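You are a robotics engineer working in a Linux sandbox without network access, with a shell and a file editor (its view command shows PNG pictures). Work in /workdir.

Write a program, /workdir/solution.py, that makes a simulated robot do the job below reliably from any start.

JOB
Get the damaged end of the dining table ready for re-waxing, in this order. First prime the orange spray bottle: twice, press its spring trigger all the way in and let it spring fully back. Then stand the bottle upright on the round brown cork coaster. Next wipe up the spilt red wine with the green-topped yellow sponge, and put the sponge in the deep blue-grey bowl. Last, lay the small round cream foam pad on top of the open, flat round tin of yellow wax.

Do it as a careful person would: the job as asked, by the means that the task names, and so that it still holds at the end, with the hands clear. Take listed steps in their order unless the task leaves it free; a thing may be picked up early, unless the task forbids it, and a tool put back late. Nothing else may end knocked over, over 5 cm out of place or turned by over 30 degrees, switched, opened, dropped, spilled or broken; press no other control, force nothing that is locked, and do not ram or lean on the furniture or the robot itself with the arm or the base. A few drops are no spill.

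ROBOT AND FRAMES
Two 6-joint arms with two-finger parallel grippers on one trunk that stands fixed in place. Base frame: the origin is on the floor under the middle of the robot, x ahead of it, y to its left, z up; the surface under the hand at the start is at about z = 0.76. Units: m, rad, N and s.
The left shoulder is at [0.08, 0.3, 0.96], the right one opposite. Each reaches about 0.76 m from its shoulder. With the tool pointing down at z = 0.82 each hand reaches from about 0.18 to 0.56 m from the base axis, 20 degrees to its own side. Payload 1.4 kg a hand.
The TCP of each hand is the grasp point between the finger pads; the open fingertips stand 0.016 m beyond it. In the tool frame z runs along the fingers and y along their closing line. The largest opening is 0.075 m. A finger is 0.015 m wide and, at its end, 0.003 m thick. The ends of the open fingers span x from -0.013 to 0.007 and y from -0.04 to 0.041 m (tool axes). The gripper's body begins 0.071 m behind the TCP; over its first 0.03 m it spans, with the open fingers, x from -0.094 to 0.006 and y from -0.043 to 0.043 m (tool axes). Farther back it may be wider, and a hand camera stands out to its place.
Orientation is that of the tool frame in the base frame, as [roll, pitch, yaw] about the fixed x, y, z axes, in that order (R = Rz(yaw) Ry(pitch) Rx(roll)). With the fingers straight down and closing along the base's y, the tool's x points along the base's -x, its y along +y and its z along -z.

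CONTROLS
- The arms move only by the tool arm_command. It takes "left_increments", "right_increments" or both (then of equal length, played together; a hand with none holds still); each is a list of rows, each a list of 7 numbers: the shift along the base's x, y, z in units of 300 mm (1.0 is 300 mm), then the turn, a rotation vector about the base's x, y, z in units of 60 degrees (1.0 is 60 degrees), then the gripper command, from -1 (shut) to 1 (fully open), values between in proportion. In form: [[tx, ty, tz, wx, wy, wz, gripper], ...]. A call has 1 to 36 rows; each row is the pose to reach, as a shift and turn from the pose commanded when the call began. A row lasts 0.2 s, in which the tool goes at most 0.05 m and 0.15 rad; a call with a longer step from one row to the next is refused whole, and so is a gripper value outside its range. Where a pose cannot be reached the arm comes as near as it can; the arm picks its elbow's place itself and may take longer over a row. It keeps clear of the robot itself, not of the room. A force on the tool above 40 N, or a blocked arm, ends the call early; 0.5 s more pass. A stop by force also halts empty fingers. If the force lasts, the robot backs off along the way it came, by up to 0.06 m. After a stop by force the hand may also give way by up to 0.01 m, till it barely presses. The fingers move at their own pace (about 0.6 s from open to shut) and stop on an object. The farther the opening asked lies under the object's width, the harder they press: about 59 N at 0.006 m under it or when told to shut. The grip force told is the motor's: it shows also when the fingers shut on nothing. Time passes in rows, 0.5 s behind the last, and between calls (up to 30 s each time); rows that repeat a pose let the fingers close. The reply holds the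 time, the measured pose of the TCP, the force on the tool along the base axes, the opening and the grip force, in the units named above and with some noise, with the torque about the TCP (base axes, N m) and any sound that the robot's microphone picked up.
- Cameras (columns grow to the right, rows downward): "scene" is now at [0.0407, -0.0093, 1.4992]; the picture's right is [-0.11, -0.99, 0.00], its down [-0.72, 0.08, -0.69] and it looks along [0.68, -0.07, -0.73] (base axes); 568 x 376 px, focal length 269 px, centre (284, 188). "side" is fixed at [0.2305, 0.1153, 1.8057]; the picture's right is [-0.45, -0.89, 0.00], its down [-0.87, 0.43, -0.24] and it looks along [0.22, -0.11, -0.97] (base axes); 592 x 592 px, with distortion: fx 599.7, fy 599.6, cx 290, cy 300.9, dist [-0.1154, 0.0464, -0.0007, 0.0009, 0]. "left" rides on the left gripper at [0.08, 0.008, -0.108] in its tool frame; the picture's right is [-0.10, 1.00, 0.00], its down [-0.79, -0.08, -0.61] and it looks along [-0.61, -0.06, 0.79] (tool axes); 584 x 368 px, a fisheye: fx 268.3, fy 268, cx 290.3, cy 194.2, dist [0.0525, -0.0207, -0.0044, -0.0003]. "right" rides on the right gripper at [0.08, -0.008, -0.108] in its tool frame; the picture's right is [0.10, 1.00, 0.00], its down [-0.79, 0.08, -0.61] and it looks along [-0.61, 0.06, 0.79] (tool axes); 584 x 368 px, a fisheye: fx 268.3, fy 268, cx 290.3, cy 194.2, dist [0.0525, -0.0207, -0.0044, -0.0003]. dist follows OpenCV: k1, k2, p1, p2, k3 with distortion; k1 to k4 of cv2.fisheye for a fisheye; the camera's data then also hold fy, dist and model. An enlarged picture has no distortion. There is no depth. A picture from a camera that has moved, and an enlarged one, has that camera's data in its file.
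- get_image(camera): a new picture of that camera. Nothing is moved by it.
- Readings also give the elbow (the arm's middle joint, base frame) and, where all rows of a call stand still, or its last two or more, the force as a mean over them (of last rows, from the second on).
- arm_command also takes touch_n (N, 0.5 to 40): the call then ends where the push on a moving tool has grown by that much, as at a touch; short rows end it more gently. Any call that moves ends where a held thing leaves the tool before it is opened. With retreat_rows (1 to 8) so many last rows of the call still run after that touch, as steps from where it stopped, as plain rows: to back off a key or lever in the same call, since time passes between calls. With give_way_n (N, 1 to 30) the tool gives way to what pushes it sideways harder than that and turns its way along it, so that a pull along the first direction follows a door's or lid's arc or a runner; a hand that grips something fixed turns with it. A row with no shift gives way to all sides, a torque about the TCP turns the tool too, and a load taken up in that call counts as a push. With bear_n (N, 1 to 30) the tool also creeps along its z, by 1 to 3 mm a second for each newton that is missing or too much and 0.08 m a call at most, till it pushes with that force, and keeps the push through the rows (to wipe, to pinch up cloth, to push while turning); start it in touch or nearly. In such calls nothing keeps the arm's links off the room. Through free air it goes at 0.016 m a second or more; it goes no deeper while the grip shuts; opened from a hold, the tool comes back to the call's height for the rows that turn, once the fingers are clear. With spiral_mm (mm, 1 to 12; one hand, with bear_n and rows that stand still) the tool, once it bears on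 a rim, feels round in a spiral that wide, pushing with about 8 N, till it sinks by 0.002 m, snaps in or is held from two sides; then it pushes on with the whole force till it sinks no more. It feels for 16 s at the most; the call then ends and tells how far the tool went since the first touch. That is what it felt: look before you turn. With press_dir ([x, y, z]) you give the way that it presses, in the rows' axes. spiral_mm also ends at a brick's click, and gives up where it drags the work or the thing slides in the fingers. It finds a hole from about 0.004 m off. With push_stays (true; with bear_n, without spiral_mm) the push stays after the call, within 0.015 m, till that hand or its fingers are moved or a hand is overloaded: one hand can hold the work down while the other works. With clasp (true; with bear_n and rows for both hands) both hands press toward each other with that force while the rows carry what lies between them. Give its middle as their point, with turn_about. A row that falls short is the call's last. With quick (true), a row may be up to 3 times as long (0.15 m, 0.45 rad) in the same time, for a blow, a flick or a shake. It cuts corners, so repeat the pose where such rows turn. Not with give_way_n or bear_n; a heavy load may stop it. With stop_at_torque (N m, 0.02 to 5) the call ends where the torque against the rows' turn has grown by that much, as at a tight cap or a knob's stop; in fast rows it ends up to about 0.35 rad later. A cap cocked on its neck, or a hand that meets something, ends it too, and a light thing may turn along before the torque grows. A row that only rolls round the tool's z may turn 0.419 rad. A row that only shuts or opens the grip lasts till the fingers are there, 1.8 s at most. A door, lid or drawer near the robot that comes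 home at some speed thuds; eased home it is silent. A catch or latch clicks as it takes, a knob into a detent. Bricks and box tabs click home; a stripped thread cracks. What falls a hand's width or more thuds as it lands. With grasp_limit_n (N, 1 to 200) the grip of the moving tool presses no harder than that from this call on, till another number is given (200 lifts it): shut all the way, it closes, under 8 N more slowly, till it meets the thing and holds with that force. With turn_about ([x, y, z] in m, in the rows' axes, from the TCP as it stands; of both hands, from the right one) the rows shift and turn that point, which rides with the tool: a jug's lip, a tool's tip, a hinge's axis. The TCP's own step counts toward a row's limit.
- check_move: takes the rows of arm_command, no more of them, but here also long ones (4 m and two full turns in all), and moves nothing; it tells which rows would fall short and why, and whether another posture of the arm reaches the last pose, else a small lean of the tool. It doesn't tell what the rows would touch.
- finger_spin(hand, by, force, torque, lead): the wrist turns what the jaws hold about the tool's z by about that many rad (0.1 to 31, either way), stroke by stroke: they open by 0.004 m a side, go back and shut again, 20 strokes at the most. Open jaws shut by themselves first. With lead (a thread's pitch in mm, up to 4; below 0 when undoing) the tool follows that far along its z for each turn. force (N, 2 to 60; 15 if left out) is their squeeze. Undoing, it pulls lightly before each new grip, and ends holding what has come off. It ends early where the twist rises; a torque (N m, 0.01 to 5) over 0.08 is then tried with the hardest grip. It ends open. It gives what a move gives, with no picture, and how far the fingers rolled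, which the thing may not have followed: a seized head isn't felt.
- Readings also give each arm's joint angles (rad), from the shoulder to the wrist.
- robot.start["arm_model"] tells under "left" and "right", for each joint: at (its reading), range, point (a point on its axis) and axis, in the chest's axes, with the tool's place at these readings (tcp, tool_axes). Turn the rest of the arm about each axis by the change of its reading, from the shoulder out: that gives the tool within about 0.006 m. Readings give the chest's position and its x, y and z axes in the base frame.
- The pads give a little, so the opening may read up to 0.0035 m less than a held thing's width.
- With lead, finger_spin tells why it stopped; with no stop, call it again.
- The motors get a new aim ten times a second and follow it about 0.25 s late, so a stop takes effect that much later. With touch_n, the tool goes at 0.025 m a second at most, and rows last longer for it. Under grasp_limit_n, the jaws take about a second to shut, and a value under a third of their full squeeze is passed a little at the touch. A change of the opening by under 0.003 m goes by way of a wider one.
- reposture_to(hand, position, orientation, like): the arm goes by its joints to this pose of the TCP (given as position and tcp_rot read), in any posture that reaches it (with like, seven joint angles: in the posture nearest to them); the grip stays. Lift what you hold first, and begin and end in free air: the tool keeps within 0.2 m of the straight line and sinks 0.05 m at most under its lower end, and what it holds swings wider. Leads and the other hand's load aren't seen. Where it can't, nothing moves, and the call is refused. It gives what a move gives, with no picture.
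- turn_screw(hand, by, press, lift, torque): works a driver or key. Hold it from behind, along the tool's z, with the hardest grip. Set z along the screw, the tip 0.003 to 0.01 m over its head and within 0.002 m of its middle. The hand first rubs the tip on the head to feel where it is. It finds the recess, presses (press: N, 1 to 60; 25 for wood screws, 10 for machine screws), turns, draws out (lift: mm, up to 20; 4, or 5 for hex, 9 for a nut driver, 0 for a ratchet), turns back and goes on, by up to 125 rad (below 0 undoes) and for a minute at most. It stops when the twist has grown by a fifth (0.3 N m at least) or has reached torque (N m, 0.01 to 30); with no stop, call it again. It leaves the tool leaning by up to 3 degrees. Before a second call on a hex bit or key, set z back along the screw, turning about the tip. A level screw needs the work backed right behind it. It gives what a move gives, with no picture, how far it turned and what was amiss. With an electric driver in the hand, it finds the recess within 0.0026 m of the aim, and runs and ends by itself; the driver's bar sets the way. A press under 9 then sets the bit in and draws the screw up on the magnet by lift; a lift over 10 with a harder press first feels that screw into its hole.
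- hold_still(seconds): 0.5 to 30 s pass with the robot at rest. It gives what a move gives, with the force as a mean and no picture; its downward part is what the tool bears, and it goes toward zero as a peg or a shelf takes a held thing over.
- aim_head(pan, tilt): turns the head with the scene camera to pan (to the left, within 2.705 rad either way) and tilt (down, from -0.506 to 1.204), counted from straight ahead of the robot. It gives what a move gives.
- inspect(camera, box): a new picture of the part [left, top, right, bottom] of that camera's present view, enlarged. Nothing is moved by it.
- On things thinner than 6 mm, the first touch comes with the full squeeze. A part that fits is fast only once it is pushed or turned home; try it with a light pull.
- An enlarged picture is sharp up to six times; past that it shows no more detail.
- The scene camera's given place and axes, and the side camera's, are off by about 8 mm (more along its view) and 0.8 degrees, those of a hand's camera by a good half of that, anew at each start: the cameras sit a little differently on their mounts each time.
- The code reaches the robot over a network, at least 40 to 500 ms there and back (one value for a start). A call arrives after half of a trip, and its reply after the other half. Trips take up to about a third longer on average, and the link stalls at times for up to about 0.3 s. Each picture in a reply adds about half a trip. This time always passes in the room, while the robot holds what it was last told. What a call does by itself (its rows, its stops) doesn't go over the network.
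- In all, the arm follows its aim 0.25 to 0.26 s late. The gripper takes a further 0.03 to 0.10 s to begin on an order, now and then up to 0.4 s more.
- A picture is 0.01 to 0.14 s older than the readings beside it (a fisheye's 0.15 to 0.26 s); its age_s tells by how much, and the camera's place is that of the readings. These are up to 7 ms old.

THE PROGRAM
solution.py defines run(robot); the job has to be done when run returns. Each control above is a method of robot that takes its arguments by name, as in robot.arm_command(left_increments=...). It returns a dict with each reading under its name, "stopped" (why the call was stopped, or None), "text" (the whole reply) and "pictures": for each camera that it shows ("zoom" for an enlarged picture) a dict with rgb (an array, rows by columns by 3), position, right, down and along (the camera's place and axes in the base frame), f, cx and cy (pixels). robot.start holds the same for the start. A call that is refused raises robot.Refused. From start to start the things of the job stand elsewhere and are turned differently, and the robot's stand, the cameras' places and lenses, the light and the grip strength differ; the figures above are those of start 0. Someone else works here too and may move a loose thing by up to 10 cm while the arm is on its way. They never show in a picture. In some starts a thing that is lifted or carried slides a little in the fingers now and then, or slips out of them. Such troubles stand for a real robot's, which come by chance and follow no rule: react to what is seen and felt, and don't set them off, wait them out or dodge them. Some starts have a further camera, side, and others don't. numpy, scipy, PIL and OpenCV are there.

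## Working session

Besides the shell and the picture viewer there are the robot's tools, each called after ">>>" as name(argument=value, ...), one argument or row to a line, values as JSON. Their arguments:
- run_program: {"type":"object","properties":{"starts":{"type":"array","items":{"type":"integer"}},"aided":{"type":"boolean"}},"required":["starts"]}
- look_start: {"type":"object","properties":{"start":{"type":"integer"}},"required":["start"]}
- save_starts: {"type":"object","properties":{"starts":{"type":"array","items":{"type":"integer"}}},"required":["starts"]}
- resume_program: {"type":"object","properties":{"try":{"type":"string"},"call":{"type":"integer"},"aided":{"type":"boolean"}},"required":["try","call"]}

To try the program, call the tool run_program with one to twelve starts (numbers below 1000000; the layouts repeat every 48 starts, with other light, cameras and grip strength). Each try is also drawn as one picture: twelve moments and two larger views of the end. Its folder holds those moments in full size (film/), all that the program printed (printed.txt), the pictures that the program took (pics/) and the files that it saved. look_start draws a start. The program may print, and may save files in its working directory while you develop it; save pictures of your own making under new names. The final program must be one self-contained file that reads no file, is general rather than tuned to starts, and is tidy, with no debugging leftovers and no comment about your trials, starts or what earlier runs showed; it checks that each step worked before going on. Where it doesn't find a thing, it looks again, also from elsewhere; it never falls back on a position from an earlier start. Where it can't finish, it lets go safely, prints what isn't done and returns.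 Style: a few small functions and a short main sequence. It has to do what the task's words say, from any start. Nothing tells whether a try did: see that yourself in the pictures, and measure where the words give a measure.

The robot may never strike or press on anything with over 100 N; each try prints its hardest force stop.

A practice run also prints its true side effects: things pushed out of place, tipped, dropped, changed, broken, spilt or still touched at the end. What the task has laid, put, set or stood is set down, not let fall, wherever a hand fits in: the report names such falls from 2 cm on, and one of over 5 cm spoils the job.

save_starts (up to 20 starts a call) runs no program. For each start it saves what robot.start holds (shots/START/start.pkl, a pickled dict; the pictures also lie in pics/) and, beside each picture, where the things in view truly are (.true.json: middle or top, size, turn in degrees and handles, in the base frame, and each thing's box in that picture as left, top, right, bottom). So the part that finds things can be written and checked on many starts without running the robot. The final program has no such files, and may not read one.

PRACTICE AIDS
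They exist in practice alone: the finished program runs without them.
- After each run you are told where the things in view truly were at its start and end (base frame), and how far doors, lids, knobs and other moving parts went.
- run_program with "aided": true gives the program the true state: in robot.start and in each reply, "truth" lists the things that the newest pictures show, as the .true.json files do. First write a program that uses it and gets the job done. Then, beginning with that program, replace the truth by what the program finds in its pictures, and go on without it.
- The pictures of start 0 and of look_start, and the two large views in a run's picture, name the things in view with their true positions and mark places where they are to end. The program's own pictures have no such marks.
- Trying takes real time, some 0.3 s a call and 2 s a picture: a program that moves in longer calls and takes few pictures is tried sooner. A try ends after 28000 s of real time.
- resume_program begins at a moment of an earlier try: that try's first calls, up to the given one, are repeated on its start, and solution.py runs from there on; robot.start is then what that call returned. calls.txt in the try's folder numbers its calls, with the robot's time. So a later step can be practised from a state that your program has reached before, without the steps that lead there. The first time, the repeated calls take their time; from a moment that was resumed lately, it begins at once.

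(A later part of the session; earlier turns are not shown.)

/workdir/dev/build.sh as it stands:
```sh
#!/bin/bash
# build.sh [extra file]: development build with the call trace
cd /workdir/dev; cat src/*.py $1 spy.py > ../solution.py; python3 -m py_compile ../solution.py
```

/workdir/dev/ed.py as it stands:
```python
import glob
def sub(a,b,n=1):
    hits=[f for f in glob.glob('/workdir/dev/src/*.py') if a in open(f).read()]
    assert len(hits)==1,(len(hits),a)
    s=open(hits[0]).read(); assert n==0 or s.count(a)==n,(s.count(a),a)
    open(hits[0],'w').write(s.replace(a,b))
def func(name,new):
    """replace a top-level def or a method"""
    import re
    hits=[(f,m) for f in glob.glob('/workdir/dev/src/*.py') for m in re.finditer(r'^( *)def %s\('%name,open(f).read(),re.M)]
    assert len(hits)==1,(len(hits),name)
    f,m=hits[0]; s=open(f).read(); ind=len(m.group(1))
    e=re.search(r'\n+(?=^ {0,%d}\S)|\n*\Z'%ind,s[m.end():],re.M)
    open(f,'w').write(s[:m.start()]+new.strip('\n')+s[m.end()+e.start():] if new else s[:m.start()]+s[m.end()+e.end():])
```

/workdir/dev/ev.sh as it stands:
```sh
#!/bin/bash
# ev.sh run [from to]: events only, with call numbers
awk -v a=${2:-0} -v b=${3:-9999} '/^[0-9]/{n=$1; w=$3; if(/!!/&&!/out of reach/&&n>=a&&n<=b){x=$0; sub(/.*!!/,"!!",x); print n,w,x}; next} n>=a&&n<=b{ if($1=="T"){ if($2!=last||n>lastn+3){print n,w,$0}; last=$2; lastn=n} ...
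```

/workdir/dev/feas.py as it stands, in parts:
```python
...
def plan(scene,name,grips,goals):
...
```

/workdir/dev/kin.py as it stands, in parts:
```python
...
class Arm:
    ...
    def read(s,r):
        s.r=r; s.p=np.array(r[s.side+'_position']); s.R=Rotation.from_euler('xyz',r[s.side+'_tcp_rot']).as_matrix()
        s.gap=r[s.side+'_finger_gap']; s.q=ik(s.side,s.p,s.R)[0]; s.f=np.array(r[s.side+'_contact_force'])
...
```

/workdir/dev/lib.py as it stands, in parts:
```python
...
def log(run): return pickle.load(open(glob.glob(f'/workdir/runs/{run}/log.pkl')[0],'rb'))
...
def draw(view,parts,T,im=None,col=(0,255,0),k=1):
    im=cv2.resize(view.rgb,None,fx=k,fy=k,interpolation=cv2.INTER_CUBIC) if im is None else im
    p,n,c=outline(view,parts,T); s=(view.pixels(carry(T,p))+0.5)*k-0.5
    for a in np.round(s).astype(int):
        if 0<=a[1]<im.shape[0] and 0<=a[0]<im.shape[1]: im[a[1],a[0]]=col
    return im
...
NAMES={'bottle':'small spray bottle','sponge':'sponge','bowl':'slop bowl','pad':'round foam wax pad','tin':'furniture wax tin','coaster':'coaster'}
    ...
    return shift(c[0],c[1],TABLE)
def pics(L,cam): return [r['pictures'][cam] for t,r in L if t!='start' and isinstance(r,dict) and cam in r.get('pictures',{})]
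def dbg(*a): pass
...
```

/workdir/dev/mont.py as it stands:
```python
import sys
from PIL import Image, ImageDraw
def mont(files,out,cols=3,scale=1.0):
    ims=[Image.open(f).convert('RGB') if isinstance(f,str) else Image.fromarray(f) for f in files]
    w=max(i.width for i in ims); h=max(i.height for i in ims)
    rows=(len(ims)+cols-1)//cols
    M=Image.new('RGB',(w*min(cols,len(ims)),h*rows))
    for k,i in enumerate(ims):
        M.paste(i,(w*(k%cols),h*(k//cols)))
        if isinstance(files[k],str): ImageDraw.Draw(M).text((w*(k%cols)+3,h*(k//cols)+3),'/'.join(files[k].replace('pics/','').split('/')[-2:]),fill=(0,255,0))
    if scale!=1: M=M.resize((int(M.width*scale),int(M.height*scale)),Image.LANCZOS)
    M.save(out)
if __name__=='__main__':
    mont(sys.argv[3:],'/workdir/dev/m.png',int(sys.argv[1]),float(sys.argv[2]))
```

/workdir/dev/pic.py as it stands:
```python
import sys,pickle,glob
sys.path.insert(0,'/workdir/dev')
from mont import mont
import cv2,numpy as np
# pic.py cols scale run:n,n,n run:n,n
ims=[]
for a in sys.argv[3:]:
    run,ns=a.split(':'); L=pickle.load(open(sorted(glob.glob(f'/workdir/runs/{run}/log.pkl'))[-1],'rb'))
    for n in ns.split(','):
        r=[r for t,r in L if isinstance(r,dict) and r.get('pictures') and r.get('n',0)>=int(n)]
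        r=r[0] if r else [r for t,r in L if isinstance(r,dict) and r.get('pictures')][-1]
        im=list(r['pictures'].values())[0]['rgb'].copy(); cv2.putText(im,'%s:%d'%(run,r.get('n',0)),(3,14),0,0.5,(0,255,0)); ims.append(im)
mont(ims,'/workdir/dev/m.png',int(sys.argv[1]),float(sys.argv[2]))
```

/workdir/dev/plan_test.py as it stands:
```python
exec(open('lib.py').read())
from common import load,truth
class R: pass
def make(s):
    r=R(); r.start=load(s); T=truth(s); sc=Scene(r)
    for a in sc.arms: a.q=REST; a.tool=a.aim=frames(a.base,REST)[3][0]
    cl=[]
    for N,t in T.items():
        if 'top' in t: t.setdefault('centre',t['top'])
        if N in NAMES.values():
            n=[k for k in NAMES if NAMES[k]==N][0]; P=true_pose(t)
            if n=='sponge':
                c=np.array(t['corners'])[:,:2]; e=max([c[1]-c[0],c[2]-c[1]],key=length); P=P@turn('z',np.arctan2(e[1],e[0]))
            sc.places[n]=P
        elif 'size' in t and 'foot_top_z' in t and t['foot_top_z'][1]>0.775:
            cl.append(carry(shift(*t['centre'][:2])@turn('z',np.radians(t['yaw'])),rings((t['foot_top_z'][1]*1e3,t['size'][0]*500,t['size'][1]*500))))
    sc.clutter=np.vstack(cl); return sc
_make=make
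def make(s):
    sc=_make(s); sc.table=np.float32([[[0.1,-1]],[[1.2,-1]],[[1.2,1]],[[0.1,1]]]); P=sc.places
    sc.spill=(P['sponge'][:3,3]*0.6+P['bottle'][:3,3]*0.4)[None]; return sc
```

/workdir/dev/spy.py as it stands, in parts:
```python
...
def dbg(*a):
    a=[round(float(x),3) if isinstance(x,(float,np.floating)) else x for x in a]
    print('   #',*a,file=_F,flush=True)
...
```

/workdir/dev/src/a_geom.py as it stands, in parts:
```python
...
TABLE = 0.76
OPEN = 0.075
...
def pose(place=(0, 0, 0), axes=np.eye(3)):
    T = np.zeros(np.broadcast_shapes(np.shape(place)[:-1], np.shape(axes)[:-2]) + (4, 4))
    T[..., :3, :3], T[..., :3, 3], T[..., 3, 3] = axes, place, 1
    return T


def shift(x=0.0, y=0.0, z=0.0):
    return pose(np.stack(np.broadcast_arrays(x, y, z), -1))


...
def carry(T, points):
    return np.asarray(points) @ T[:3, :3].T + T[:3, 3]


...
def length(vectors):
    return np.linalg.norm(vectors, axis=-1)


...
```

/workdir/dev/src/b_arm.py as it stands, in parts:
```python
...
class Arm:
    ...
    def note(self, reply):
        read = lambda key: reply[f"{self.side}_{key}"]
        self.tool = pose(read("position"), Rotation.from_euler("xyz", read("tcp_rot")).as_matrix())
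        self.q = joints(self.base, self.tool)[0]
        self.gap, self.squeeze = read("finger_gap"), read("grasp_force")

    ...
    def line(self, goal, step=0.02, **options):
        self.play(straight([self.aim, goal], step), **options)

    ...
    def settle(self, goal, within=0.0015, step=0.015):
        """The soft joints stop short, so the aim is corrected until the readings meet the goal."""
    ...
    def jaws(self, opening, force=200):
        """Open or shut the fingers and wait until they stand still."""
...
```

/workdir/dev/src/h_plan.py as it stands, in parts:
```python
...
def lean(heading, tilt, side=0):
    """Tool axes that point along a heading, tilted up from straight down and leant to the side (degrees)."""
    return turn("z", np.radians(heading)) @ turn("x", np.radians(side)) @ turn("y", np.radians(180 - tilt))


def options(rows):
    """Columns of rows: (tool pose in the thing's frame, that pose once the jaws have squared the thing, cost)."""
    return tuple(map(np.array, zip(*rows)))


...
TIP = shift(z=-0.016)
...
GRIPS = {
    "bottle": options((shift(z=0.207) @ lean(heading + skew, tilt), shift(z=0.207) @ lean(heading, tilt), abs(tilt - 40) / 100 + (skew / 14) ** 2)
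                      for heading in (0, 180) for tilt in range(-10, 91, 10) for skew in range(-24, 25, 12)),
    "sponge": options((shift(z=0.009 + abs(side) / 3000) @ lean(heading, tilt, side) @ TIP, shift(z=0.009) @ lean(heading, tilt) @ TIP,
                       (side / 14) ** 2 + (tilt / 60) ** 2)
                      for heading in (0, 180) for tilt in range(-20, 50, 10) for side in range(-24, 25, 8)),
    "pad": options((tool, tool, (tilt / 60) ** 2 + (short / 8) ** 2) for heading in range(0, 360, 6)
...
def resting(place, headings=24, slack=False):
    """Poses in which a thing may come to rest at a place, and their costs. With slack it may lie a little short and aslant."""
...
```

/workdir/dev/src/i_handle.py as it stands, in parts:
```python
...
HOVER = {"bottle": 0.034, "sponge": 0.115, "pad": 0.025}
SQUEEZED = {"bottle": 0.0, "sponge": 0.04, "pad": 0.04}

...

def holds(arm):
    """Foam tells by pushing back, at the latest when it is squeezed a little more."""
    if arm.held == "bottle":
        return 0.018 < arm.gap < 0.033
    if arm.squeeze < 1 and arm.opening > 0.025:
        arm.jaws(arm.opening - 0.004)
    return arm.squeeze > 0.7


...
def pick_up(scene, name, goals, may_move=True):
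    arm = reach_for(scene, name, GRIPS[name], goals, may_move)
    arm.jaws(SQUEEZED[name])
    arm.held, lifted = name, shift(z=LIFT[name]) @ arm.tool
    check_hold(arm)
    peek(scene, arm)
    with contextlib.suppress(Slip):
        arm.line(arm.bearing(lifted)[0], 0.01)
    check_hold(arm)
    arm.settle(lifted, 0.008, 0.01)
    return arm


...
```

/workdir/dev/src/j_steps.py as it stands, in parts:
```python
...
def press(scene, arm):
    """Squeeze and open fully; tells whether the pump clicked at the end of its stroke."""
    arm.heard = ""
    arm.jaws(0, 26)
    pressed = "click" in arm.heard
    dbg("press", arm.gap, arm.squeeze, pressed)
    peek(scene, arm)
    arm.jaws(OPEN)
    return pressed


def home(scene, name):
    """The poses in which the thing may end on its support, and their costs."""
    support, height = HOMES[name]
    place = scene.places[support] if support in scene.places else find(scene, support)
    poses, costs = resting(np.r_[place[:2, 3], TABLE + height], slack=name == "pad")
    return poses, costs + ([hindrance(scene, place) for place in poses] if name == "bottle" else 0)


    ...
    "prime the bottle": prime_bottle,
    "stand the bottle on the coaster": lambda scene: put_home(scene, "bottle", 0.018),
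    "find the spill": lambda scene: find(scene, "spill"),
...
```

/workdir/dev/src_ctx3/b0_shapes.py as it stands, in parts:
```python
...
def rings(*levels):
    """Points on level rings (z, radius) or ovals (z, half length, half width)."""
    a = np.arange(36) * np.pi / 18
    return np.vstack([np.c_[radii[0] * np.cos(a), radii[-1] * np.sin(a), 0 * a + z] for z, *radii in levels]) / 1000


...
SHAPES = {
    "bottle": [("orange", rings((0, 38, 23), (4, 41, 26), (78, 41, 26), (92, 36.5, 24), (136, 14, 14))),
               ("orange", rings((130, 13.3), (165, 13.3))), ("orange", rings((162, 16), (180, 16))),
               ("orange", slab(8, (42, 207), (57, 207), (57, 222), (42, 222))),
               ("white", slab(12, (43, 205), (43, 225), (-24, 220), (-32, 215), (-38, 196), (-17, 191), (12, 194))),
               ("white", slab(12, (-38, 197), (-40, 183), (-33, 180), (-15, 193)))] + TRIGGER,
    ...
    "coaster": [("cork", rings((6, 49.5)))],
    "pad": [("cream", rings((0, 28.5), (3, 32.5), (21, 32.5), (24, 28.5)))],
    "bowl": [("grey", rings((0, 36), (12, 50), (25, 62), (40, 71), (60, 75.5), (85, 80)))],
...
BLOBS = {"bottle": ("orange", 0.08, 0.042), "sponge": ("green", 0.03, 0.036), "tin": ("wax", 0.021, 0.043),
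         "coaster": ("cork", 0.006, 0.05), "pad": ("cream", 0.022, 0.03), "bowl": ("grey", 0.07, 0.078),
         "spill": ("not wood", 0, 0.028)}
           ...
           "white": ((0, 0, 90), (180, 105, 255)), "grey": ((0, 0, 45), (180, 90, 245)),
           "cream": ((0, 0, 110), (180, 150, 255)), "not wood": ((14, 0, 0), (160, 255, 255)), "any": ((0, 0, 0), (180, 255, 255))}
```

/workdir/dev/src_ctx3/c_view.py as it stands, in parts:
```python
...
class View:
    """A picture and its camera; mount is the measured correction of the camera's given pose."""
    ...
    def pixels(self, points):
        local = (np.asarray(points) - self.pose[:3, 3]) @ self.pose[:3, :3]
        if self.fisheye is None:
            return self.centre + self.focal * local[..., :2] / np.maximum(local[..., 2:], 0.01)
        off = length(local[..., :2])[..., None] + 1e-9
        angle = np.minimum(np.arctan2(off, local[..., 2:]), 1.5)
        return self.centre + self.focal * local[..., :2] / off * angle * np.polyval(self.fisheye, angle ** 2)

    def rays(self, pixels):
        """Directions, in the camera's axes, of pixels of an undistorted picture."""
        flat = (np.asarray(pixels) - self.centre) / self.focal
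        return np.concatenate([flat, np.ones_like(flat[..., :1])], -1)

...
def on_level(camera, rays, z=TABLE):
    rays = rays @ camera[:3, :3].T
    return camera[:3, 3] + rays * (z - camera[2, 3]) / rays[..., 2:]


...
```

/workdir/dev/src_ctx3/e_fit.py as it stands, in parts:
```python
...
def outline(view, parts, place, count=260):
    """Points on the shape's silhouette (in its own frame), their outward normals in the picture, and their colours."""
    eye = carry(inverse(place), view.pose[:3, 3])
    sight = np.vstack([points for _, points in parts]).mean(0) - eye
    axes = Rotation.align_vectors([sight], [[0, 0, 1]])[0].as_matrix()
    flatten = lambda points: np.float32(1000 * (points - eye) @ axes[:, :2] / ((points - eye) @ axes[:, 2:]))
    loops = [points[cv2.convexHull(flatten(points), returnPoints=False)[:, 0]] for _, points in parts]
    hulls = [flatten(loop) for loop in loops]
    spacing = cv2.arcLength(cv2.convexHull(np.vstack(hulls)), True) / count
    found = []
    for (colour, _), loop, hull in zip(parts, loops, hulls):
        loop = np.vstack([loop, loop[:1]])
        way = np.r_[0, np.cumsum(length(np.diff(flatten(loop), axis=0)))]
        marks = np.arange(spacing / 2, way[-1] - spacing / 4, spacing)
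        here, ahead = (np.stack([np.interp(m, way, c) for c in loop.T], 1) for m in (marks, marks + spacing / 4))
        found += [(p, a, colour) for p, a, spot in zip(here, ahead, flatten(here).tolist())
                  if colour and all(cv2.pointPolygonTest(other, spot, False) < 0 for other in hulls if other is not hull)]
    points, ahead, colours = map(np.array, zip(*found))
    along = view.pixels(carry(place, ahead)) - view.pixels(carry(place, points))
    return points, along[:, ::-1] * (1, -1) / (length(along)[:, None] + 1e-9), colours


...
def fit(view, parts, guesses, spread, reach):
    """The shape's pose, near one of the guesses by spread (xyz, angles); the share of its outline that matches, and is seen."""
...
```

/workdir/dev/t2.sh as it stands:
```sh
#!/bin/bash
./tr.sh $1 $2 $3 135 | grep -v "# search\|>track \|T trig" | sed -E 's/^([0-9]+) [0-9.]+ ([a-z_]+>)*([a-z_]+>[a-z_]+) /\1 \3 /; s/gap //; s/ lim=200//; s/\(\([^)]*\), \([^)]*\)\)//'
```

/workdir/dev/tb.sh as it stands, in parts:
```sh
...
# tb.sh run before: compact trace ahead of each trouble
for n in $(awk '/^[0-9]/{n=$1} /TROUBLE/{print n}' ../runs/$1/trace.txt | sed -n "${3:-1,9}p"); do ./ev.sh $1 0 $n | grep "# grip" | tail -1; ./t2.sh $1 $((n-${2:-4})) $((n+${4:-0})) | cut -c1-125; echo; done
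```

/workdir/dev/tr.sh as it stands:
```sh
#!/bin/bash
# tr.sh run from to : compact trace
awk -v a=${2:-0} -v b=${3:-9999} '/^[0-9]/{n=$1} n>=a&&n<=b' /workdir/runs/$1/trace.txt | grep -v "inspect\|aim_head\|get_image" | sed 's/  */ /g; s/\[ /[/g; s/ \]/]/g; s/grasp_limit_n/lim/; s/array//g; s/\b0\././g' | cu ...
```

View /workdir/dev/m1.png

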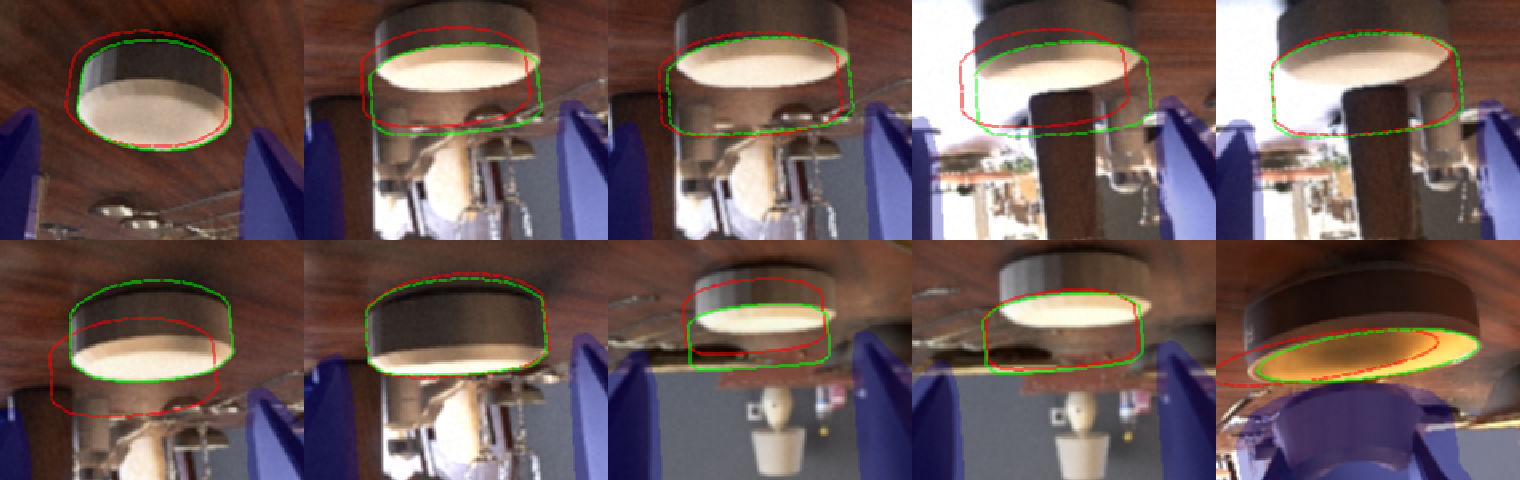

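```bash
cd /workdir/dev; cat > e1.py <<'EOF'
from ed import *
sub('''[("cream", rings((0, 28.5), (3, 32.5), (21, 32.5), (24, 28.5)))]''','''[("cream", rings((21, 32.5), (24, 28.5))), ("flank", rings((0, 28.5), (3, 32.4), (21.5, 32.2)))]''')
sub('''    found = []
''','''    screens = [hull for (colour, _), hull in zip(parts, hulls) if colour != "flank"]
    found = []
''')
sub('for other in hulls if other is not hull','for other in screens if other is not hull')
sub('''"cream": ((0, 0, 110), (180, 150, 255)), "not wood"''','''"cream": ((0, 0, 110), (180, 150, 255)), "flank": ((0, 0, 0), (180, 150, 255)),
           "not wood"''')
EOF
python3 e1.py; cat > retrk.py <<'EOF'
exec(open('lib.py').read())
import os
name=sys.argv[1]; ims=[]
for d in sorted(sum((glob.glob('../runs/'+a) for a in sys.argv[2:]),[])):
    run=os.path.basename(d); L=log(run); M=[r for t,r in L if t=='mounts'][0]; k=0
    for i,(t,r) in enumerate(L):
        if t=='track' and r[0]==name:
            k+=1
            if k%2==0: continue
            _,side,place,seen,op=r; v=View(L[i-1][1]['pictures'][side],M[1+(side=='right')]); v.open=op
            S,m,sh=fit(v,SHAPES[name],[place],[0.015, 0.015, 0.006, 0.04, 0.04, 0.04 if name in ("bottle", "sponge") else 0.001],0.025)
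            im=v.rgb.copy(); draw(v,SHAPES[name],S,im); c=v.pixels(carry(S,[0,0,BLOBS[name][1]])).astype(int)
            im=cv2.getRectSubPix(im,(150,120),(int(c[0]),int(c[1]))); cv2.putText(im,'%.2f'%m,(3,14),0,0.45,(0,255,255)); ims.append(im)
mont(ims,'m.png',10,1)
EOF
python3 retrk.py pad '01[123]*'; cat > research.py <<'EOF'
exec(open('lib.py').read())
import os
old=[("cream", rings((0, 28.5), (3, 32.5), (21, 32.5), (24, 28.5)))]
for d in sorted(glob.glob('../runs/01[123]*')):
    run=os.path.basename(d); L=log(run); M=[r for t,r in L if t=='mounts'][0]; out=[]; done=[]
    for t,r in L:
        if t=='inspect' and r['stack'][-3]=='search':
            v=View(r['pictures']['zoom'],M[0]); c=on_level(v.pose,v.rays(np.array(v.rgb.shape[1::-1])/2),TABLE+0.022)
            T=[x for x in r['truth'] if x['name']==NAMES['pad']]
            if not T or length(c[:2]-T[0]['centre'][:2])>0.02: continue
            P=np.array(T[0]['centre'])
            if any(length(P-x)<0.05 for x in done): continue
            done.append(P)
            for sh in (old,SHAPES['pad']):
                S,m,_=fit(v,sh,[shift(*c[:2],P[2]-0.012)],[0.03,0.03,0.002,0.005,0.005,0.001],0.04); out.append('%.0fmm %.2f'%(1000*length(S[:2,3]-P[:2]),m))
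            out.append('|')
    print(run,*out)
EOF
python3 research.py
```

```text
011_start0 1mm 0.76 2mm 0.97 | 0mm 0.82 1mm 0.97 | 0mm 0.74 2mm 0.81 |
011_start2 0mm 0.63 2mm 0.99 | 1mm 0.81 2mm 0.89 |
011_start46 0mm 0.73 1mm 0.98 |
012_start1 1mm 0.76 2mm 0.97 |
012_start30 1mm 0.85 1mm 0.96 |
012_start32 1mm 0.82 1mm 0.97 |
012_start35 0mm 0.78 1mm 0.95 | 1mm 0.82 2mm 0.96 | 1mm 0.97 1mm 0.96 |
012_start40 2mm 0.81 3mm 0.97 | 1mm 0.92 2mm 0.93 |
012_start5 1mm 0.69 2mm 0.95 | 0mm 0.71 3mm 0.80 |
013_start101 1mm 0.75 2mm 0.96 |
013_start102 0mm 0.84 1mm 0.97 |
013_start126 0mm 0.75 1mm 0.97 | 1mm 0.85 1mm 0.91 |
013_start128 0mm 0.85 1mm 0.98 | 1mm 0.86 2mm 0.97 | 0mm 0.94 2mm 0.94 |
013_start131 1mm 0.73 2mm 0.96 | 1mm 0.78 2mm 0.95 | 2mm 0.75 0mm 0.76 |
013_start97 1mm 0.69 2mm 0.99 | 26mm 0.20 27mm 0.27 |
```

View /workdir/dev/m.png

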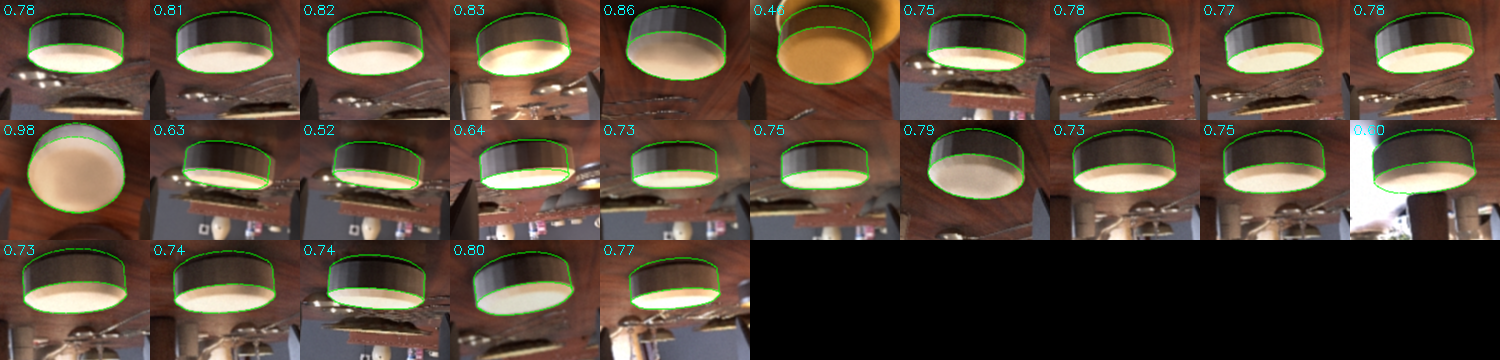

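```bash
cd /workdir/dev; cat > exp.py <<'EOF'
def run(robot):
    side=min(('left','right'),key=lambda s:robot.start[s+'_position'][2]); a=Arm(robot,side); a.opening=OPEN; home=a.tool
    for opening,lim in ((0,8),(0,12),(0,18),(0.028,200),(0.04,200),(0,30)):
        dbg('TRY',opening,lim); a.settle(home,0.002); a.jaws(opening,lim); z=a.aim
        for d in (0.03,0.035,0.03,0):
            with contextlib.suppress(Trouble): a.line(shift(z=d)@z,0.008)
        a.jaws(OPEN)
EOF
./build.sh exp.py
```

```text
(no output)
```

>>> resume_program(
  try="013_start101",
  call=183,
  aided=true,
)

```text
start 101: the program ran to its end; ended at 365 s after 55 calls; force stops 0; side effects: sponge was laid on the spill, not wiped over it; picture: runs/014_start101/film.png
truly, at the start (base frame, m): small spray bottle trigger middle [0.436, 0.208, 0.94], turned to -0.0 degrees (shut 0.0, open 20.0); small spray bottle middle [0.456, 0.185, 0.872], turned -51.0 degrees; coaster top [0.719, 0.219, 0.766], turned -121.0 degrees; sponge middle [0.499, -0.095, 0.776]; slop bowl middle [0.478, -0.247, 0.803], turned 97.0 degrees; round foam wax pad middle [0.742, -0.141, 0.772]; furniture wax tin middle [0.679, 0.027, 0.771], turned -147.0 degrees; wax tin lid middle [0.53, -0.42, 0.764], turned 180.0 degrees; pepper mill middle [0.695, -0.22, 0.85], turned -180.0 degrees; butter dish lid middle [0.715, -0.4, 0.796], turned -90.0 degrees; butter dish middle [0.715, -0.4, 0.768], turned -90.0 degrees; coaster middle [0.719, 0.219, 0.763], turned -121.0 degrees; salt shaker middle [0.755, -0.24, 0.804], turned -180.0 degrees
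truly, at the end (base frame, m): small spray bottle trigger middle [0.694, 0.248, 0.946], turned to -0.0 degrees (shut 0.0, open 20.0); small spray bottle middle [0.716, 0.226, 0.878], turned -45.0 degrees; coaster top [0.719, 0.219, 0.766], turned -121.0 degrees; sponge middle [0.506, -0.094, 0.776]; slop bowl middle [0.478, -0.247, 0.803], turned 97.0 degrees; round foam wax pad middle [0.742, -0.141, 0.772]; furniture wax tin middle [0.679, 0.027, 0.771], turned -147.0 degrees; pepper mill middle [0.695, -0.22, 0.85], turned -180.0 degrees; salt shaker middle [0.755, -0.24, 0.804], turned -180.0 degrees; soup spoon middle [0.84, -0.14, 0.769], turned -88.0 degrees; butter dish lid middle [0.715, -0.4, 0.796], turned -90.0 degrees; butter dish middle [0.715, -0.4, 0.768], turned -90.0 degrees; coaster middle [0.719, 0.219, 0.763], turned -121.0 degrees; soup spoon middle [0.9, -0.14, 0.769], turned -90.0 degrees; remote off button middle [0.85, -0.358, 0.77], slid to -0.0 (shut 0.0, open 0.002)
truly, parts that move: small spray bottle trigger turns from 0 (shut) to 20 (open) degrees: -0 at the start, -0 to 20 on the way, -0 at the end; remote off button slides from 0 (shut) to 2 (open) mm: -0 at the start, -0 to -0 on the way, -0 at the end
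```

```bash
cd /workdir/dev; cat > gaps.sh <<'EOF'
grep -v "settle\| T " ../runs/$1/trace.txt | sed -E 's/.*gap 0//; s/ *grasp_limit_n=[0-9]+//; s/ *!! stopped in row ([0-9]).*/ STOP\1/' | tr '\n' ' ' | sed 's/# TRY/\n/g'
EOF
bash gaps.sh 014_start101; grep " T spo" ../runs/014_start101/trace.txt | awk '{printf "%s%s ",$5,$6}'; python3 pic.py 3 0.8 013_start101:186,213 013_start97:164
```

```text
   
 0 8 .0473/5.5 .0473/5.3 .0440/5.1  .0440/5.2  .0440/5.4  .0440/5.4  .0750/0.0    
 0 12 .0387/6.8 .0387/7.3 .0355/7.5  .0355/7.2  .0355/7.7  .0355/8.0  .0750/0.0    
 0 18 .0255/11.6 .0200/10.7 .0145/10.5 .0105/15.0 .0105/15.0 .0105/15.2  .0105/14.9  .0105/15.3  .0105/14.8  .0747/0.0    
 0.028 200 .0295/10.2 .0293/9.2  .0293/9.5  .0293/9.0  .0293/9.4  .0747/0.1    
 0.04 200 .0408/9.7 STOP2 .0437/5.0 STOP2 .0430/9.9 STOP2 .0380/6.9 STOP2 .0440/4.7 STOP1 .0750/0.1    
 0 30 .0060/34.6 .0060/34.5 .0060/34.1  .0060/33.6  .0060/34.4  .0060/33.8  .0750/0.0    # cpu 1.162 0.785]0.803 0.789]0.807 0.777]0.794 0.776]0.792 0.777]0.795 0.786]0.806 0.791]0.811 0.791]0.811 0.778]0.798 0.776]0.792 0.778]0.798 0.778]0.8 0.779]0.802 0.78]0.803 0.785]0.809 0.791]0.815 0.78]0.803 0.776]0.792 0.778]0.797 0.787]0.809 0.792]0.814 0.793]0.815 0.779]0.8 0.776]0.792 0.777]0.794 0.777]0.795 0.777]0.796 0.777]0.795 0.776]0.792 0.78]0.803 0.794]0.817 0.799]0.822 0.799]0.822 0.782]0.805 0.776]0.792 
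```

View /workdir/dev/m.png

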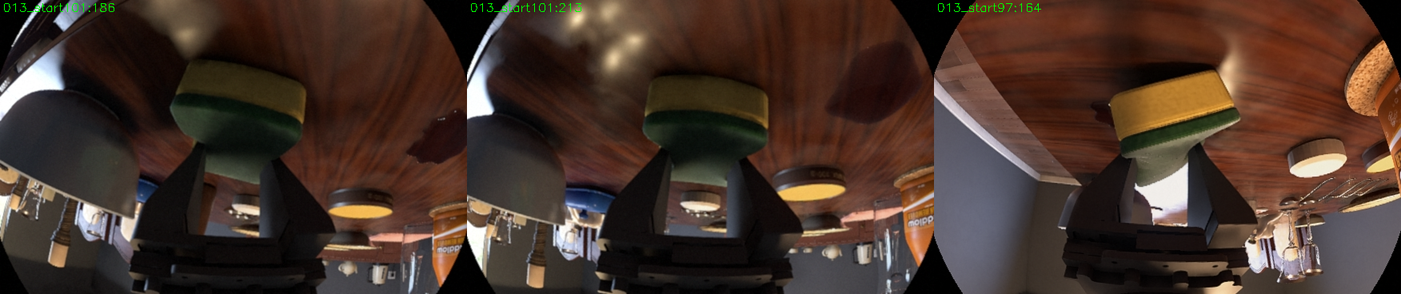

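```bash
cd /workdir/dev; awk '$1>=113 && $1<=200' ../runs/009_start46/trace.txt | grep "gap" | sed -E 's/.*gap 0//; s/ *grasp_limit_n=[0-9]+//; s/ *!! stopped in row ([0-9]).*/ STOP\1/' | cut -c1-30 | tr '\n' ' '; echo; grep -n "pick_up>jaws" ../runs/013_start131/trace.txt | cut -c1-60; sed -i 's/in ((0,8),.*/in ((0,6),(0,8),(0,10),(0,12),(0,8)):/' exp.py; ./build.sh exp.py
```

```text
.0394/7 .0394/7 .0362/7  .0362/8  .0362/7  .0362/7  .0362/8  .0362/8  .0362/7  .0362/7  .0362/7  .0362/8  .0362/8  .0362/7  .0348/8  .0348/8  .0348/8  .0348/8  .0348/7  .0348/7  .0348/8  .0348/8  .0348/8  !!  ["right hand out  .0346/7  .0346/8  .0346/7  .0346/8  .0346/8  .0348/8  .0748/0 .0748/0  .0748/0  .0748/0  .0748/0  .0748/0  .0748/0  .0748/0  .0748/0  .0748/0  .0748/0  .0748/0  .0748/0  .0748/0  .0748/0  .0344/5 .0344/5 .0292/5  .0196/4  .0750/0 .0750/0  .0750/0  
121:84 143.8 put_home>pick_up>jaws R n2 d[-0. -0.  0.] p[0.3
123:85 144.9 put_home>pick_up>jaws R n2 d[0. 0. 0.] p[0.397 
190:129 218.2 wipe_spill>pick_up>jaws R n2 d[-0. -0.  0.] p[
286:185 318.7 reach_for>pick_up>jaws R n2 d[0. 0. 0.] p[ 0.6
332:215 370.5 put_home>pick_up>jaws L n2 d[0. 0. 0.] p[ 0.60
```

```bash
cd /workdir/dev; sed -i 's/in ((0,6),.*/in ((0,4),(0,5),(0,6),(0,8),(0,12),(0.03,200)):/; s/for d in (0.03,0.035,0.03,0)/for d in (0.03,0.05,0.02,0.05,0.02,0.003)/' exp.py; ./build.sh exp.py
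```

```text
(no output)
```

>>> resume_program(
  try="013_start131",
  call=214,
  aided=true,
)

```text
start 131: the program ran to its end; ended at 477 s after 64 calls; force stops 0; side effects: wax pad is still touched; picture: runs/015_start131/film.png
truly, at the start (base frame, m): small spray bottle trigger middle [0.362, 0.208, 0.94], turned to -0.0 degrees (shut 0.0, open 20.0); small spray bottle middle [0.393, 0.209, 0.872], turned 4.0 degrees; coaster top [0.601, 0.154, 0.766], turned -108.0 degrees; sponge middle [0.593, -0.021, 0.776]; slop bowl middle [0.478, -0.193, 0.803], turned -144.0 degrees; round foam wax pad middle [0.699, -0.083, 0.772]; furniture wax tin middle [0.726, 0.146, 0.771], turned -174.0 degrees; wax tin lid middle [0.48, -0.37, 0.764], turned 180.0 degrees; coaster middle [0.601, 0.154, 0.763], turned -108.0 degrees; pepper mill middle [0.645, -0.17, 0.85], turned -180.0 degrees; butter dish lid middle [0.665, -0.35, 0.796], turned -90.0 degrees; butter dish middle [0.665, -0.35, 0.768], turned -90.0 degrees; salt shaker middle [0.705, -0.19, 0.804], turned -180.0 degrees; remote off button middle [0.8, -0.308, 0.77], slid to -0.0 (shut 0.0, open 0.002); remote dim button middle [0.8, -0.331, 0.77], slid to -0.0 (shut 0.0, open 0.002); candle remote middle [0.8, -0.33, 0.764], turned -180.0 degrees
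truly, at the end (base frame, m): small spray bottle trigger middle [0.559, 0.145, 0.946], turned to -0.0 degrees (shut 0.0, open 20.0); small spray bottle middle [0.588, 0.154, 0.878], turned 16.0 degrees; coaster top [0.601, 0.154, 0.766], turned -108.0 degrees; sponge middle [0.481, -0.194, 0.797]; slop bowl middle [0.478, -0.193, 0.803], turned -144.0 degrees; round foam wax pad middle [0.614, 0.021, 0.772]; furniture wax tin middle [0.726, 0.146, 0.771], turned -174.0 degrees; pepper mill middle [0.645, -0.17, 0.85], turned -180.0 degrees; coaster middle [0.601, 0.154, 0.763], turned -108.0 degrees; salt shaker middle [0.705, -0.19, 0.804], turned -180.0 degrees; soup spoon middle [0.79, -0.09, 0.769], turned -88.0 degrees; soup spoon middle [0.85, -0.09, 0.769], turned -90.0 degrees; dinner fork middle [0.907, -0.095, 0.767], turned -89.0 degrees; butter dish lid middle [0.665, -0.35, 0.796], turned -90.0 degrees; butter dish middle [0.665, -0.35, 0.768], turned -90.0 degrees; remote off button middle [0.8, -0.308, 0.77], slid to -0.0 (shut 0.0, open 0.002)
truly, parts that move: small spray bottle trigger turns from 0 (shut) to 20 (open) degrees: -0 at the start, -0 to 20 on the way, -0 at the end; remote off button slides from 0 (shut) to 2 (open) mm: -0 at the start, -0 to -0 on the way, -0 at the end; remote dim button slides from 0 (shut) to 2 (open) mm: -0 at the start, -0 to -0 on the way, -0 at the end; remote on button slides from 0 (shut) to 2 (open) mm: -0 at the start, -0 to -0 on the way, -0 at the end
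```

```bash
cd /workdir/dev; bash gaps.sh 015_start131; grep " T pad" ../runs/015_start131/trace.txt | awk '{printf "%s%s%s ",$3,$4,$5}' | sed 's/0\././g'
```

```text
   
 0 4 .0524/1.6 .0524/2.6 .0489/3.3  .0489/3.1  .0489/2.6  .0489/2.7  .0489/2.6  .0489/2.5  .0748/0.3    
 0 5 .0489/3.4 .0489/3.0 .0483/2.9  .0483/3.2  .0483/2.9  .0483/3.2  .0483/2.7  .0483/2.8  .0751/0.0    
 0 6 .0451/3.6 .0451/3.7 .0416/3.8  .0381/3.6  .0381/3.9  .0381/3.6  .0381/3.6  .0383/3.3  .0751/0.0    
 0 8 .0351/5.8 .0351/5.3 .0321/5.1  .0057/9.6  .0054/10.2  .0054/9.4  .0054/9.6  .0054/9.4  .0748/0.1    
 0 12 .0035/15.5 .0035/15.3 .0035/14.6  .0035/14.4  .0035/14.4  .0035/14.0  .0035/14.2  .0035/13.4  .0748/0.0    
 0.03 200 .0302/0.6 .0302/0.1  .0300/0.0  .0302/0.7  .0300/0.1  .0302/0.4  .0302/0.7  .0745/0.1    # cpu 1.197 [.603,-.025,.78] [.602,-.024,.798] [.609,-.029,.794] [.603,-.024,.798] [.609,-.028,.795] [.609,-.028,.777] [.609,-.028,.772] [.603,-.024,.776] [.603,-.023,.795] [.608,-.028,.791] [.603,-.024,.794] [.609,-.028,.793] [.609,-.028,.775] [.609,-.028,.772] [.609,-.027,.772] [.604,-.023,.774] [.603,-.022,.792] [.609,-.026,.786] [.603,-.022,.79] [.609,-.027,.786] [.61,-.027,.775] [.609,-.027,.772] [.611,-.027,.772] [.606,-.024,.775] [.607,-.01,.781] [.613,-.014,.779] [.61,-.01,.781] [.614,-.015,.779] [.616,-.015,.773] [.622,.011,.772] [.621,.011,.772] [.622,.011,.772] [.622,.011,.771] [.621,.012,.772] [.621,.012,.771] [.621,.006,.775] [.615,.009,.775] [.602,.016,.774] [.604,.014,.774] [.601,.017,.774] [.603,.014,.774] [.605,.011,.775] [.607,.021,.772] [.609,.02,.772] [.61,.02,.772] [.613,.015,.774] [.61,.017,.772] [.608,.018,.772] [.61,.017,.772] [.608,.019,.772] [.61,.017,.772] [.613,.015,.773] [.614,.021,.772] 
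```

```bash
cd /workdir/dev; ./t2.sh 013_start97 152 161 | cut -c1-100; ./ev.sh 013_start97 166 230 | grep "#" | cut -c1-90; for r in 102 126 128 131; do ./ev.sh 013_start$r | grep "# wine\|# grip\|# at home\|# relay" | sed 's/\[\[.*//; s/# //' | tr '\n' ';'; echo; done
```

```text
152 settle>line R n1 d[-.3 -.1 -1.6] p[.621 -.036 .791] F[-4.7 -1.5 5.2] .0750/.0 
153 pick_up>jaws R n2 d[. . .] p[.625 -.034 .794] F[9.8 5.8 -.8] .0433/2.9 !! stopped in row 2 (righ
 T spo [.632, -.028, .778] .797
154 pick_up>jaws R n2 d[. -. -.] p[.624 -.033 .794] F[-4.8 -1.9 1.5] .0401/.3
 T spo [.633, -.028, .779] .798
155 holds>jaws R n2 d[. . .] p[.625 -.034 .794] F[-8.3 -5.2 .9] .0401/3.7 !! stopped in row 2 (right
 T spo [.633, -.028, .779] .799
157 pick_up>line R n3 d[.3 1. 19.6] p[.625 -.033 .796] F[-.3 -.1 -.3] .0370/4.0 !! stopped in row 2 
 T spo [.634, -.027, .779] .8
158 settle>line R n3 d[-.7 .3 16.] p[.622 -.035 .798] F[-3. -1.7 -2.] .0359/3.8 
 T spo [.632, -.029, .78] .801
159 settle>line R n2 d[1.9 1.8 11.4] p[.623 -.033 .812] F[-7.5 -4.5 -.6] .0359/4.1 
 T spo [.633, -.028, .794] .816
 # bring .127 [[.531 1.188 .767 1.042 .505 1.279]] [.004 -.003 .]
 # travel 49 1.185 -.002 .032
160 bring>travel R n10 d[-81. -34.5 -21.7] p[.547 -.067 .807] F[3.5 1.6 1.5] .0359/4.4 
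 T spo [.552, -.066, .786] .816
 # scrub [.55 -.071 .76] [.04 .063 .035] [-.075 -.075 .] [.03 .045 .]
161 wipe_spill>scrub R n36 d[18. 1.8 -26.8] p[.569 -.08 .795] F[-7.4 -6.2 5.4] .0361/5.3 
 T spo [.572, -.086, .784] .812
172 # direct [inf 2.353]
172 # grip sponge right 87 [[.533 1.105 .939 .918 .494 1.202]]
177 # track sponge [-. -.001 .003] .623 1.0
185 # track sponge [.001 -.002 .] .577 1.0
192 # bring .023 [[.531 1.188 .767 1.042 .505 1.279]] [.001 -.003 .003]
193 # scrub [.55 -.071 .76] [.04 .063 .035] [-.075 -.075 .] [.03 .045 .]
198 # bring .731 [[.355 .542 1.843 .403 .395 .808]] [.001 -.003 .003]
203 # wine left 0 .0
203 # bring 2.606 [[.088 1.221 .644 .835 .291 .546]] [.001 -.003 .003]
206 # track bowl [.012 -.002 .003] .346 .681
38 grip bottle left 6 ;72 at home bottle .183;76 relay 10.725 [.397 .162 .76];76 grip bottle left 82 ;106 at home bottle .003;112 grip sponge right 80 ;135 wine left 0 .0;151 at home sponge .001;157 at home pad .151;160 relay 9.37 [.626 .011 .76];160 grip pad left 5 ;203 at home pad .016;209 at home bottle .001;
40 grip bottle left 0 ;70 at home bottle .198;73 relay 7.598 [.431 .199 .76];73 grip bottle left 82 ;102 at home bottle .005;108 grip sponge right 24 ;131 wine left 0 .0;147 at home sponge .001;153 at home pad .162;156 relay 16.417 [.512 -.028 .76];156 grip pad left 471 ;179 at home pad .161;182 relay 16.487 [.512 -.028 .76];182 grip pad left 471 ;221 at home pad .01;227 at home bottle .005;
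40 grip bottle left 5 ;77 at home bottle .264;80 relay 6.119 [.346 -.037 .76];80 grip bottle left 27 ;109 at home bottle .019;115 at home bottle .019;118 relay 6.454 [.529 .097 .76];118 grip bottle left 27 ;149 at home bottle .002;155 grip sponge right 30 ;176 wine left 0 .0;200 at home sponge .001;206 at home pad .218;209 relay 11.38 [.632 -.047 .76];212 grip pad right 18 ;241 grip pad left 476 ;264 at home pad .192;267 relay 11.284 [.633 -.043 .76];267 grip pad left 476 ;289 at home pad .203;292 relay 11.29 [.636 -.057 .76];292 grip pad left 436 ;317 at home pad .18;320 relay 11.293 [.634 -.03 .76];320 grip pad left 476 ;347 at home pad .206;350 relay 11.283 [.621 -.052 .76];350 grip pad left 476 ;387 at home pad .007;393 at home bottle .002;
39 grip bottle left 6 ;70 at home bottle .209;73 relay 5.628 [.397 .211 .76];73 grip bottle right 102 ;108 at home bottle .004;114 grip sponge right 88 ;141 wine left 138 .0;157 at home sponge .003;163 at home pad .23;166 relay 15.792 [.603 -.023 .76];169 grip pad right 469 ;199 grip pad left 476 ;253 at home pad .014;259 at home bottle .004;
```

```bash
cd /workdir/dev; ./t2.sh 013_start128 88 106 | cut -c1-105; cat > e1.py <<'EOF'
from ed import *
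sub('''    "sponge": options((shift(z=0.009 + abs(side) / 3000) @ lean(heading, tilt, side) @ TIP, shift(z=0.009) @ lean(heading, tilt) @ TIP,
                       (side / 14) ** 2 + (tilt / 60) ** 2)
                      for heading in (0, 180) for tilt in range(-20, 50, 10) for side in range(-24, 25, 8)),''',
'''    "sponge": options((tool, tool, (side / 14) ** 2 + (tilt / 60) ** 2)
                      for heading in (0, 180) for tilt in range(-20, 50, 10) for side in range(-24, 25, 8)
                      for tool in [shift(z=0.009 + abs(side) / 3000) @ lean(heading, tilt, side) @ TIP]),''')
sub('SQUEEZED = {"bottle": 0.0, "sponge": 0.04, "pad": 0.04}','''SQUEEZE = {"bottle": 200, "sponge": 10, "pad": 5}
HELD_WIDTH = {"bottle": (0.018, 0.033), "sponge": (0.02, 0.068), "pad": (0.02, 0.068)}''')
sub('arm.jaws(SQUEEZED[name])','arm.jaws(0, SQUEEZE[name])')
func('holds','''
def holds(arm):
    least, most = HELD_WIDTH[arm.held]
    return least < arm.gap < most
''')
sub('self.gap, self.squeeze = read("finger_gap"), read("grasp_force")','self.gap = read("finger_gap")')
sub('arm.gap, arm.squeeze, pressed','arm.gap, pressed')
EOF
python3 e1.py; sed -e '/^for s in/,$d' feas.py > feas3.py; cat >> feas3.py <<'EOF'
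for s in map(int,sys.argv[1:]):
    sc=make(s); P=sc.places; P['bottle']=pose(P['coaster'][:3,3])@pose(axes=P['bottle'][:3,:3])
    print(s,plan(sc,'sponge',GRIPS['sponge'],[resting(sc.spill[0]),home(sc,'sponge')]).strip(),end='; ',flush=True)
EOF
python3 feas3.py $(seq 0 23) > f0.txt & python3 feas3.py $(seq 24 47) > f1.txt; wait; cat f0.txt f1.txt
```

```text
88 settle>line L n1 d[-1.2 -.5 -1.4] p[.351 -.034 .958] F[3.3 -2.2 1.7] .0745/.1 
89 pick_up>jaws L n2 d[. -. .] p[.349 -.034 .954] F[.3 .5 1.8] .0240/58.9
 T bot [.346, -.045, .873] 101.0 1
90 pick_up>jaws L n2 d[. . .] p[.349 -.034 .954] F[1.1 . 1.2] .0240/59.2
92 pick_up>line L n10 d[5.5 -9.9 61.3] p[.346 -.031 .981] F[.3 .8 -6.3] .0238/58.9 
 T bot [.342, -.039, .898] 101.0 2
93 settle>line L n2 d[3. -3.5 10.8] p[.348 -.033 .986] F[-2.2 1. -8.3] .0238/59.3 
 T bot [.344, -.042, .903] 101.0 1
 # bring 1.551 [[-.062 .313 1.541 1.026 .655 1.157]] [.005 .004 -.01]
 # travel 0 1.949 -.002 .065
94 bring>travel L n36 d[92.3 211.8 -5.8] p[.441 .169 .998] F[-.9 . -5.3] .0238/58.8 
 T bot [.439, .17, .913] 104.0 4
95 bring>travel L n12 d[4.8 36.9 4.2] p[.446 .206 1.004] F[-6.4 -1.6 -7.8] .0238/59.1 
 T bot [.446, .208, .919] 105.0 4
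96 settle>line L n1 d[9.4 4.1 -7.4] p[.455 .211 .999] F[-4. -.9 -6.4] .0238/59.2 
 T bot [.456, .212, .914] 106.0 3
97 settle>line L n4 d[.5 -1.2 -24.2] p[.456 .21 .974] F[1.3 -.2 -4.5] .0238/58.3 
 T bot [.457, .211, .889] 105.0 3
99 put_home>set_down L n9 d[-10. 6. -27.5] p[.453 .21 .964] F[4.1 1.8 3.] .0238/58.8 
 T bot [.454, .211, .879] 106.0 3
100 withdraw>jaws L n2 d[. . .] p[.455 .211 .964] F[1.5 .2 .6] .0747/.1
 T bot [.456, .217, .878] 106.0 0
101 withdraw>line L n7 d[-4.9 16. 45.6] p[.451 .226 1.004] F[-1.9 -1.3 -2.4] .0747/.1 
 # travel 42 3.834 -.004 .019
102 withdraw>travel L n36 d[-136. 72. 391.] p[.315 .298 1.4] F[.5 -2.8 .9] .0747/.1 
103 withdraw>travel L n3 d[-3.9 1.9 3.3] p[.311 .3 1.402] F[-.8 1. 4.3] .0747/.1 
0 R1.0; 1 R7.9[5.0=2.4+2.4]*; 2 R1.2; 3 R2.9[2.4=0.2+2.1]; 4 R0.8; 5 R2.7[1.8=0.7+0.9]; 6 R0.8; 7 R2.0; 8 R0.9; 9 R0.9; 10 R2.6[2.6=0.0+2.6]; 11 R1.9; 12 R1.1; 13 R5.1[2.9=1.9+0.9]; 14 R2.2; 15 R0.9; 16 R0.9; 17 R1.8; 18 R1.1; 19 R0.9; 20 R1.1; 21 R1.1; 22 R1.9; 23 R0.8; 24 R4.4[3.2=2.0+1.1]; 25 R0.9; 26 R0.9; 27 R0.8; 28 R2.6[2.7=0.1+2.6]; 29 R0.8; 30 R1.1; 31 R0.9; 32 R2.9[2.0=0.8+0.9]; 33 R0.8; 34 L0.9; 35 R3.8[2.4=0.4+1.9]; 36 R1.0; 37 R1.0; 38 R1.0; 39 R0.9; 40 R1.9; 41 L0.9; 42 R1.0; 43 R1.0; 44 R0.8; 45 R2.0; 46 R0.9; 47 R1.9; 
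```

```bash
cd /workdir/dev; sed -i 's/"bottle", 0.018)/"bottle", 0.02)/' src/j_steps.py; ./build.sh
```

```text
(no output)
```

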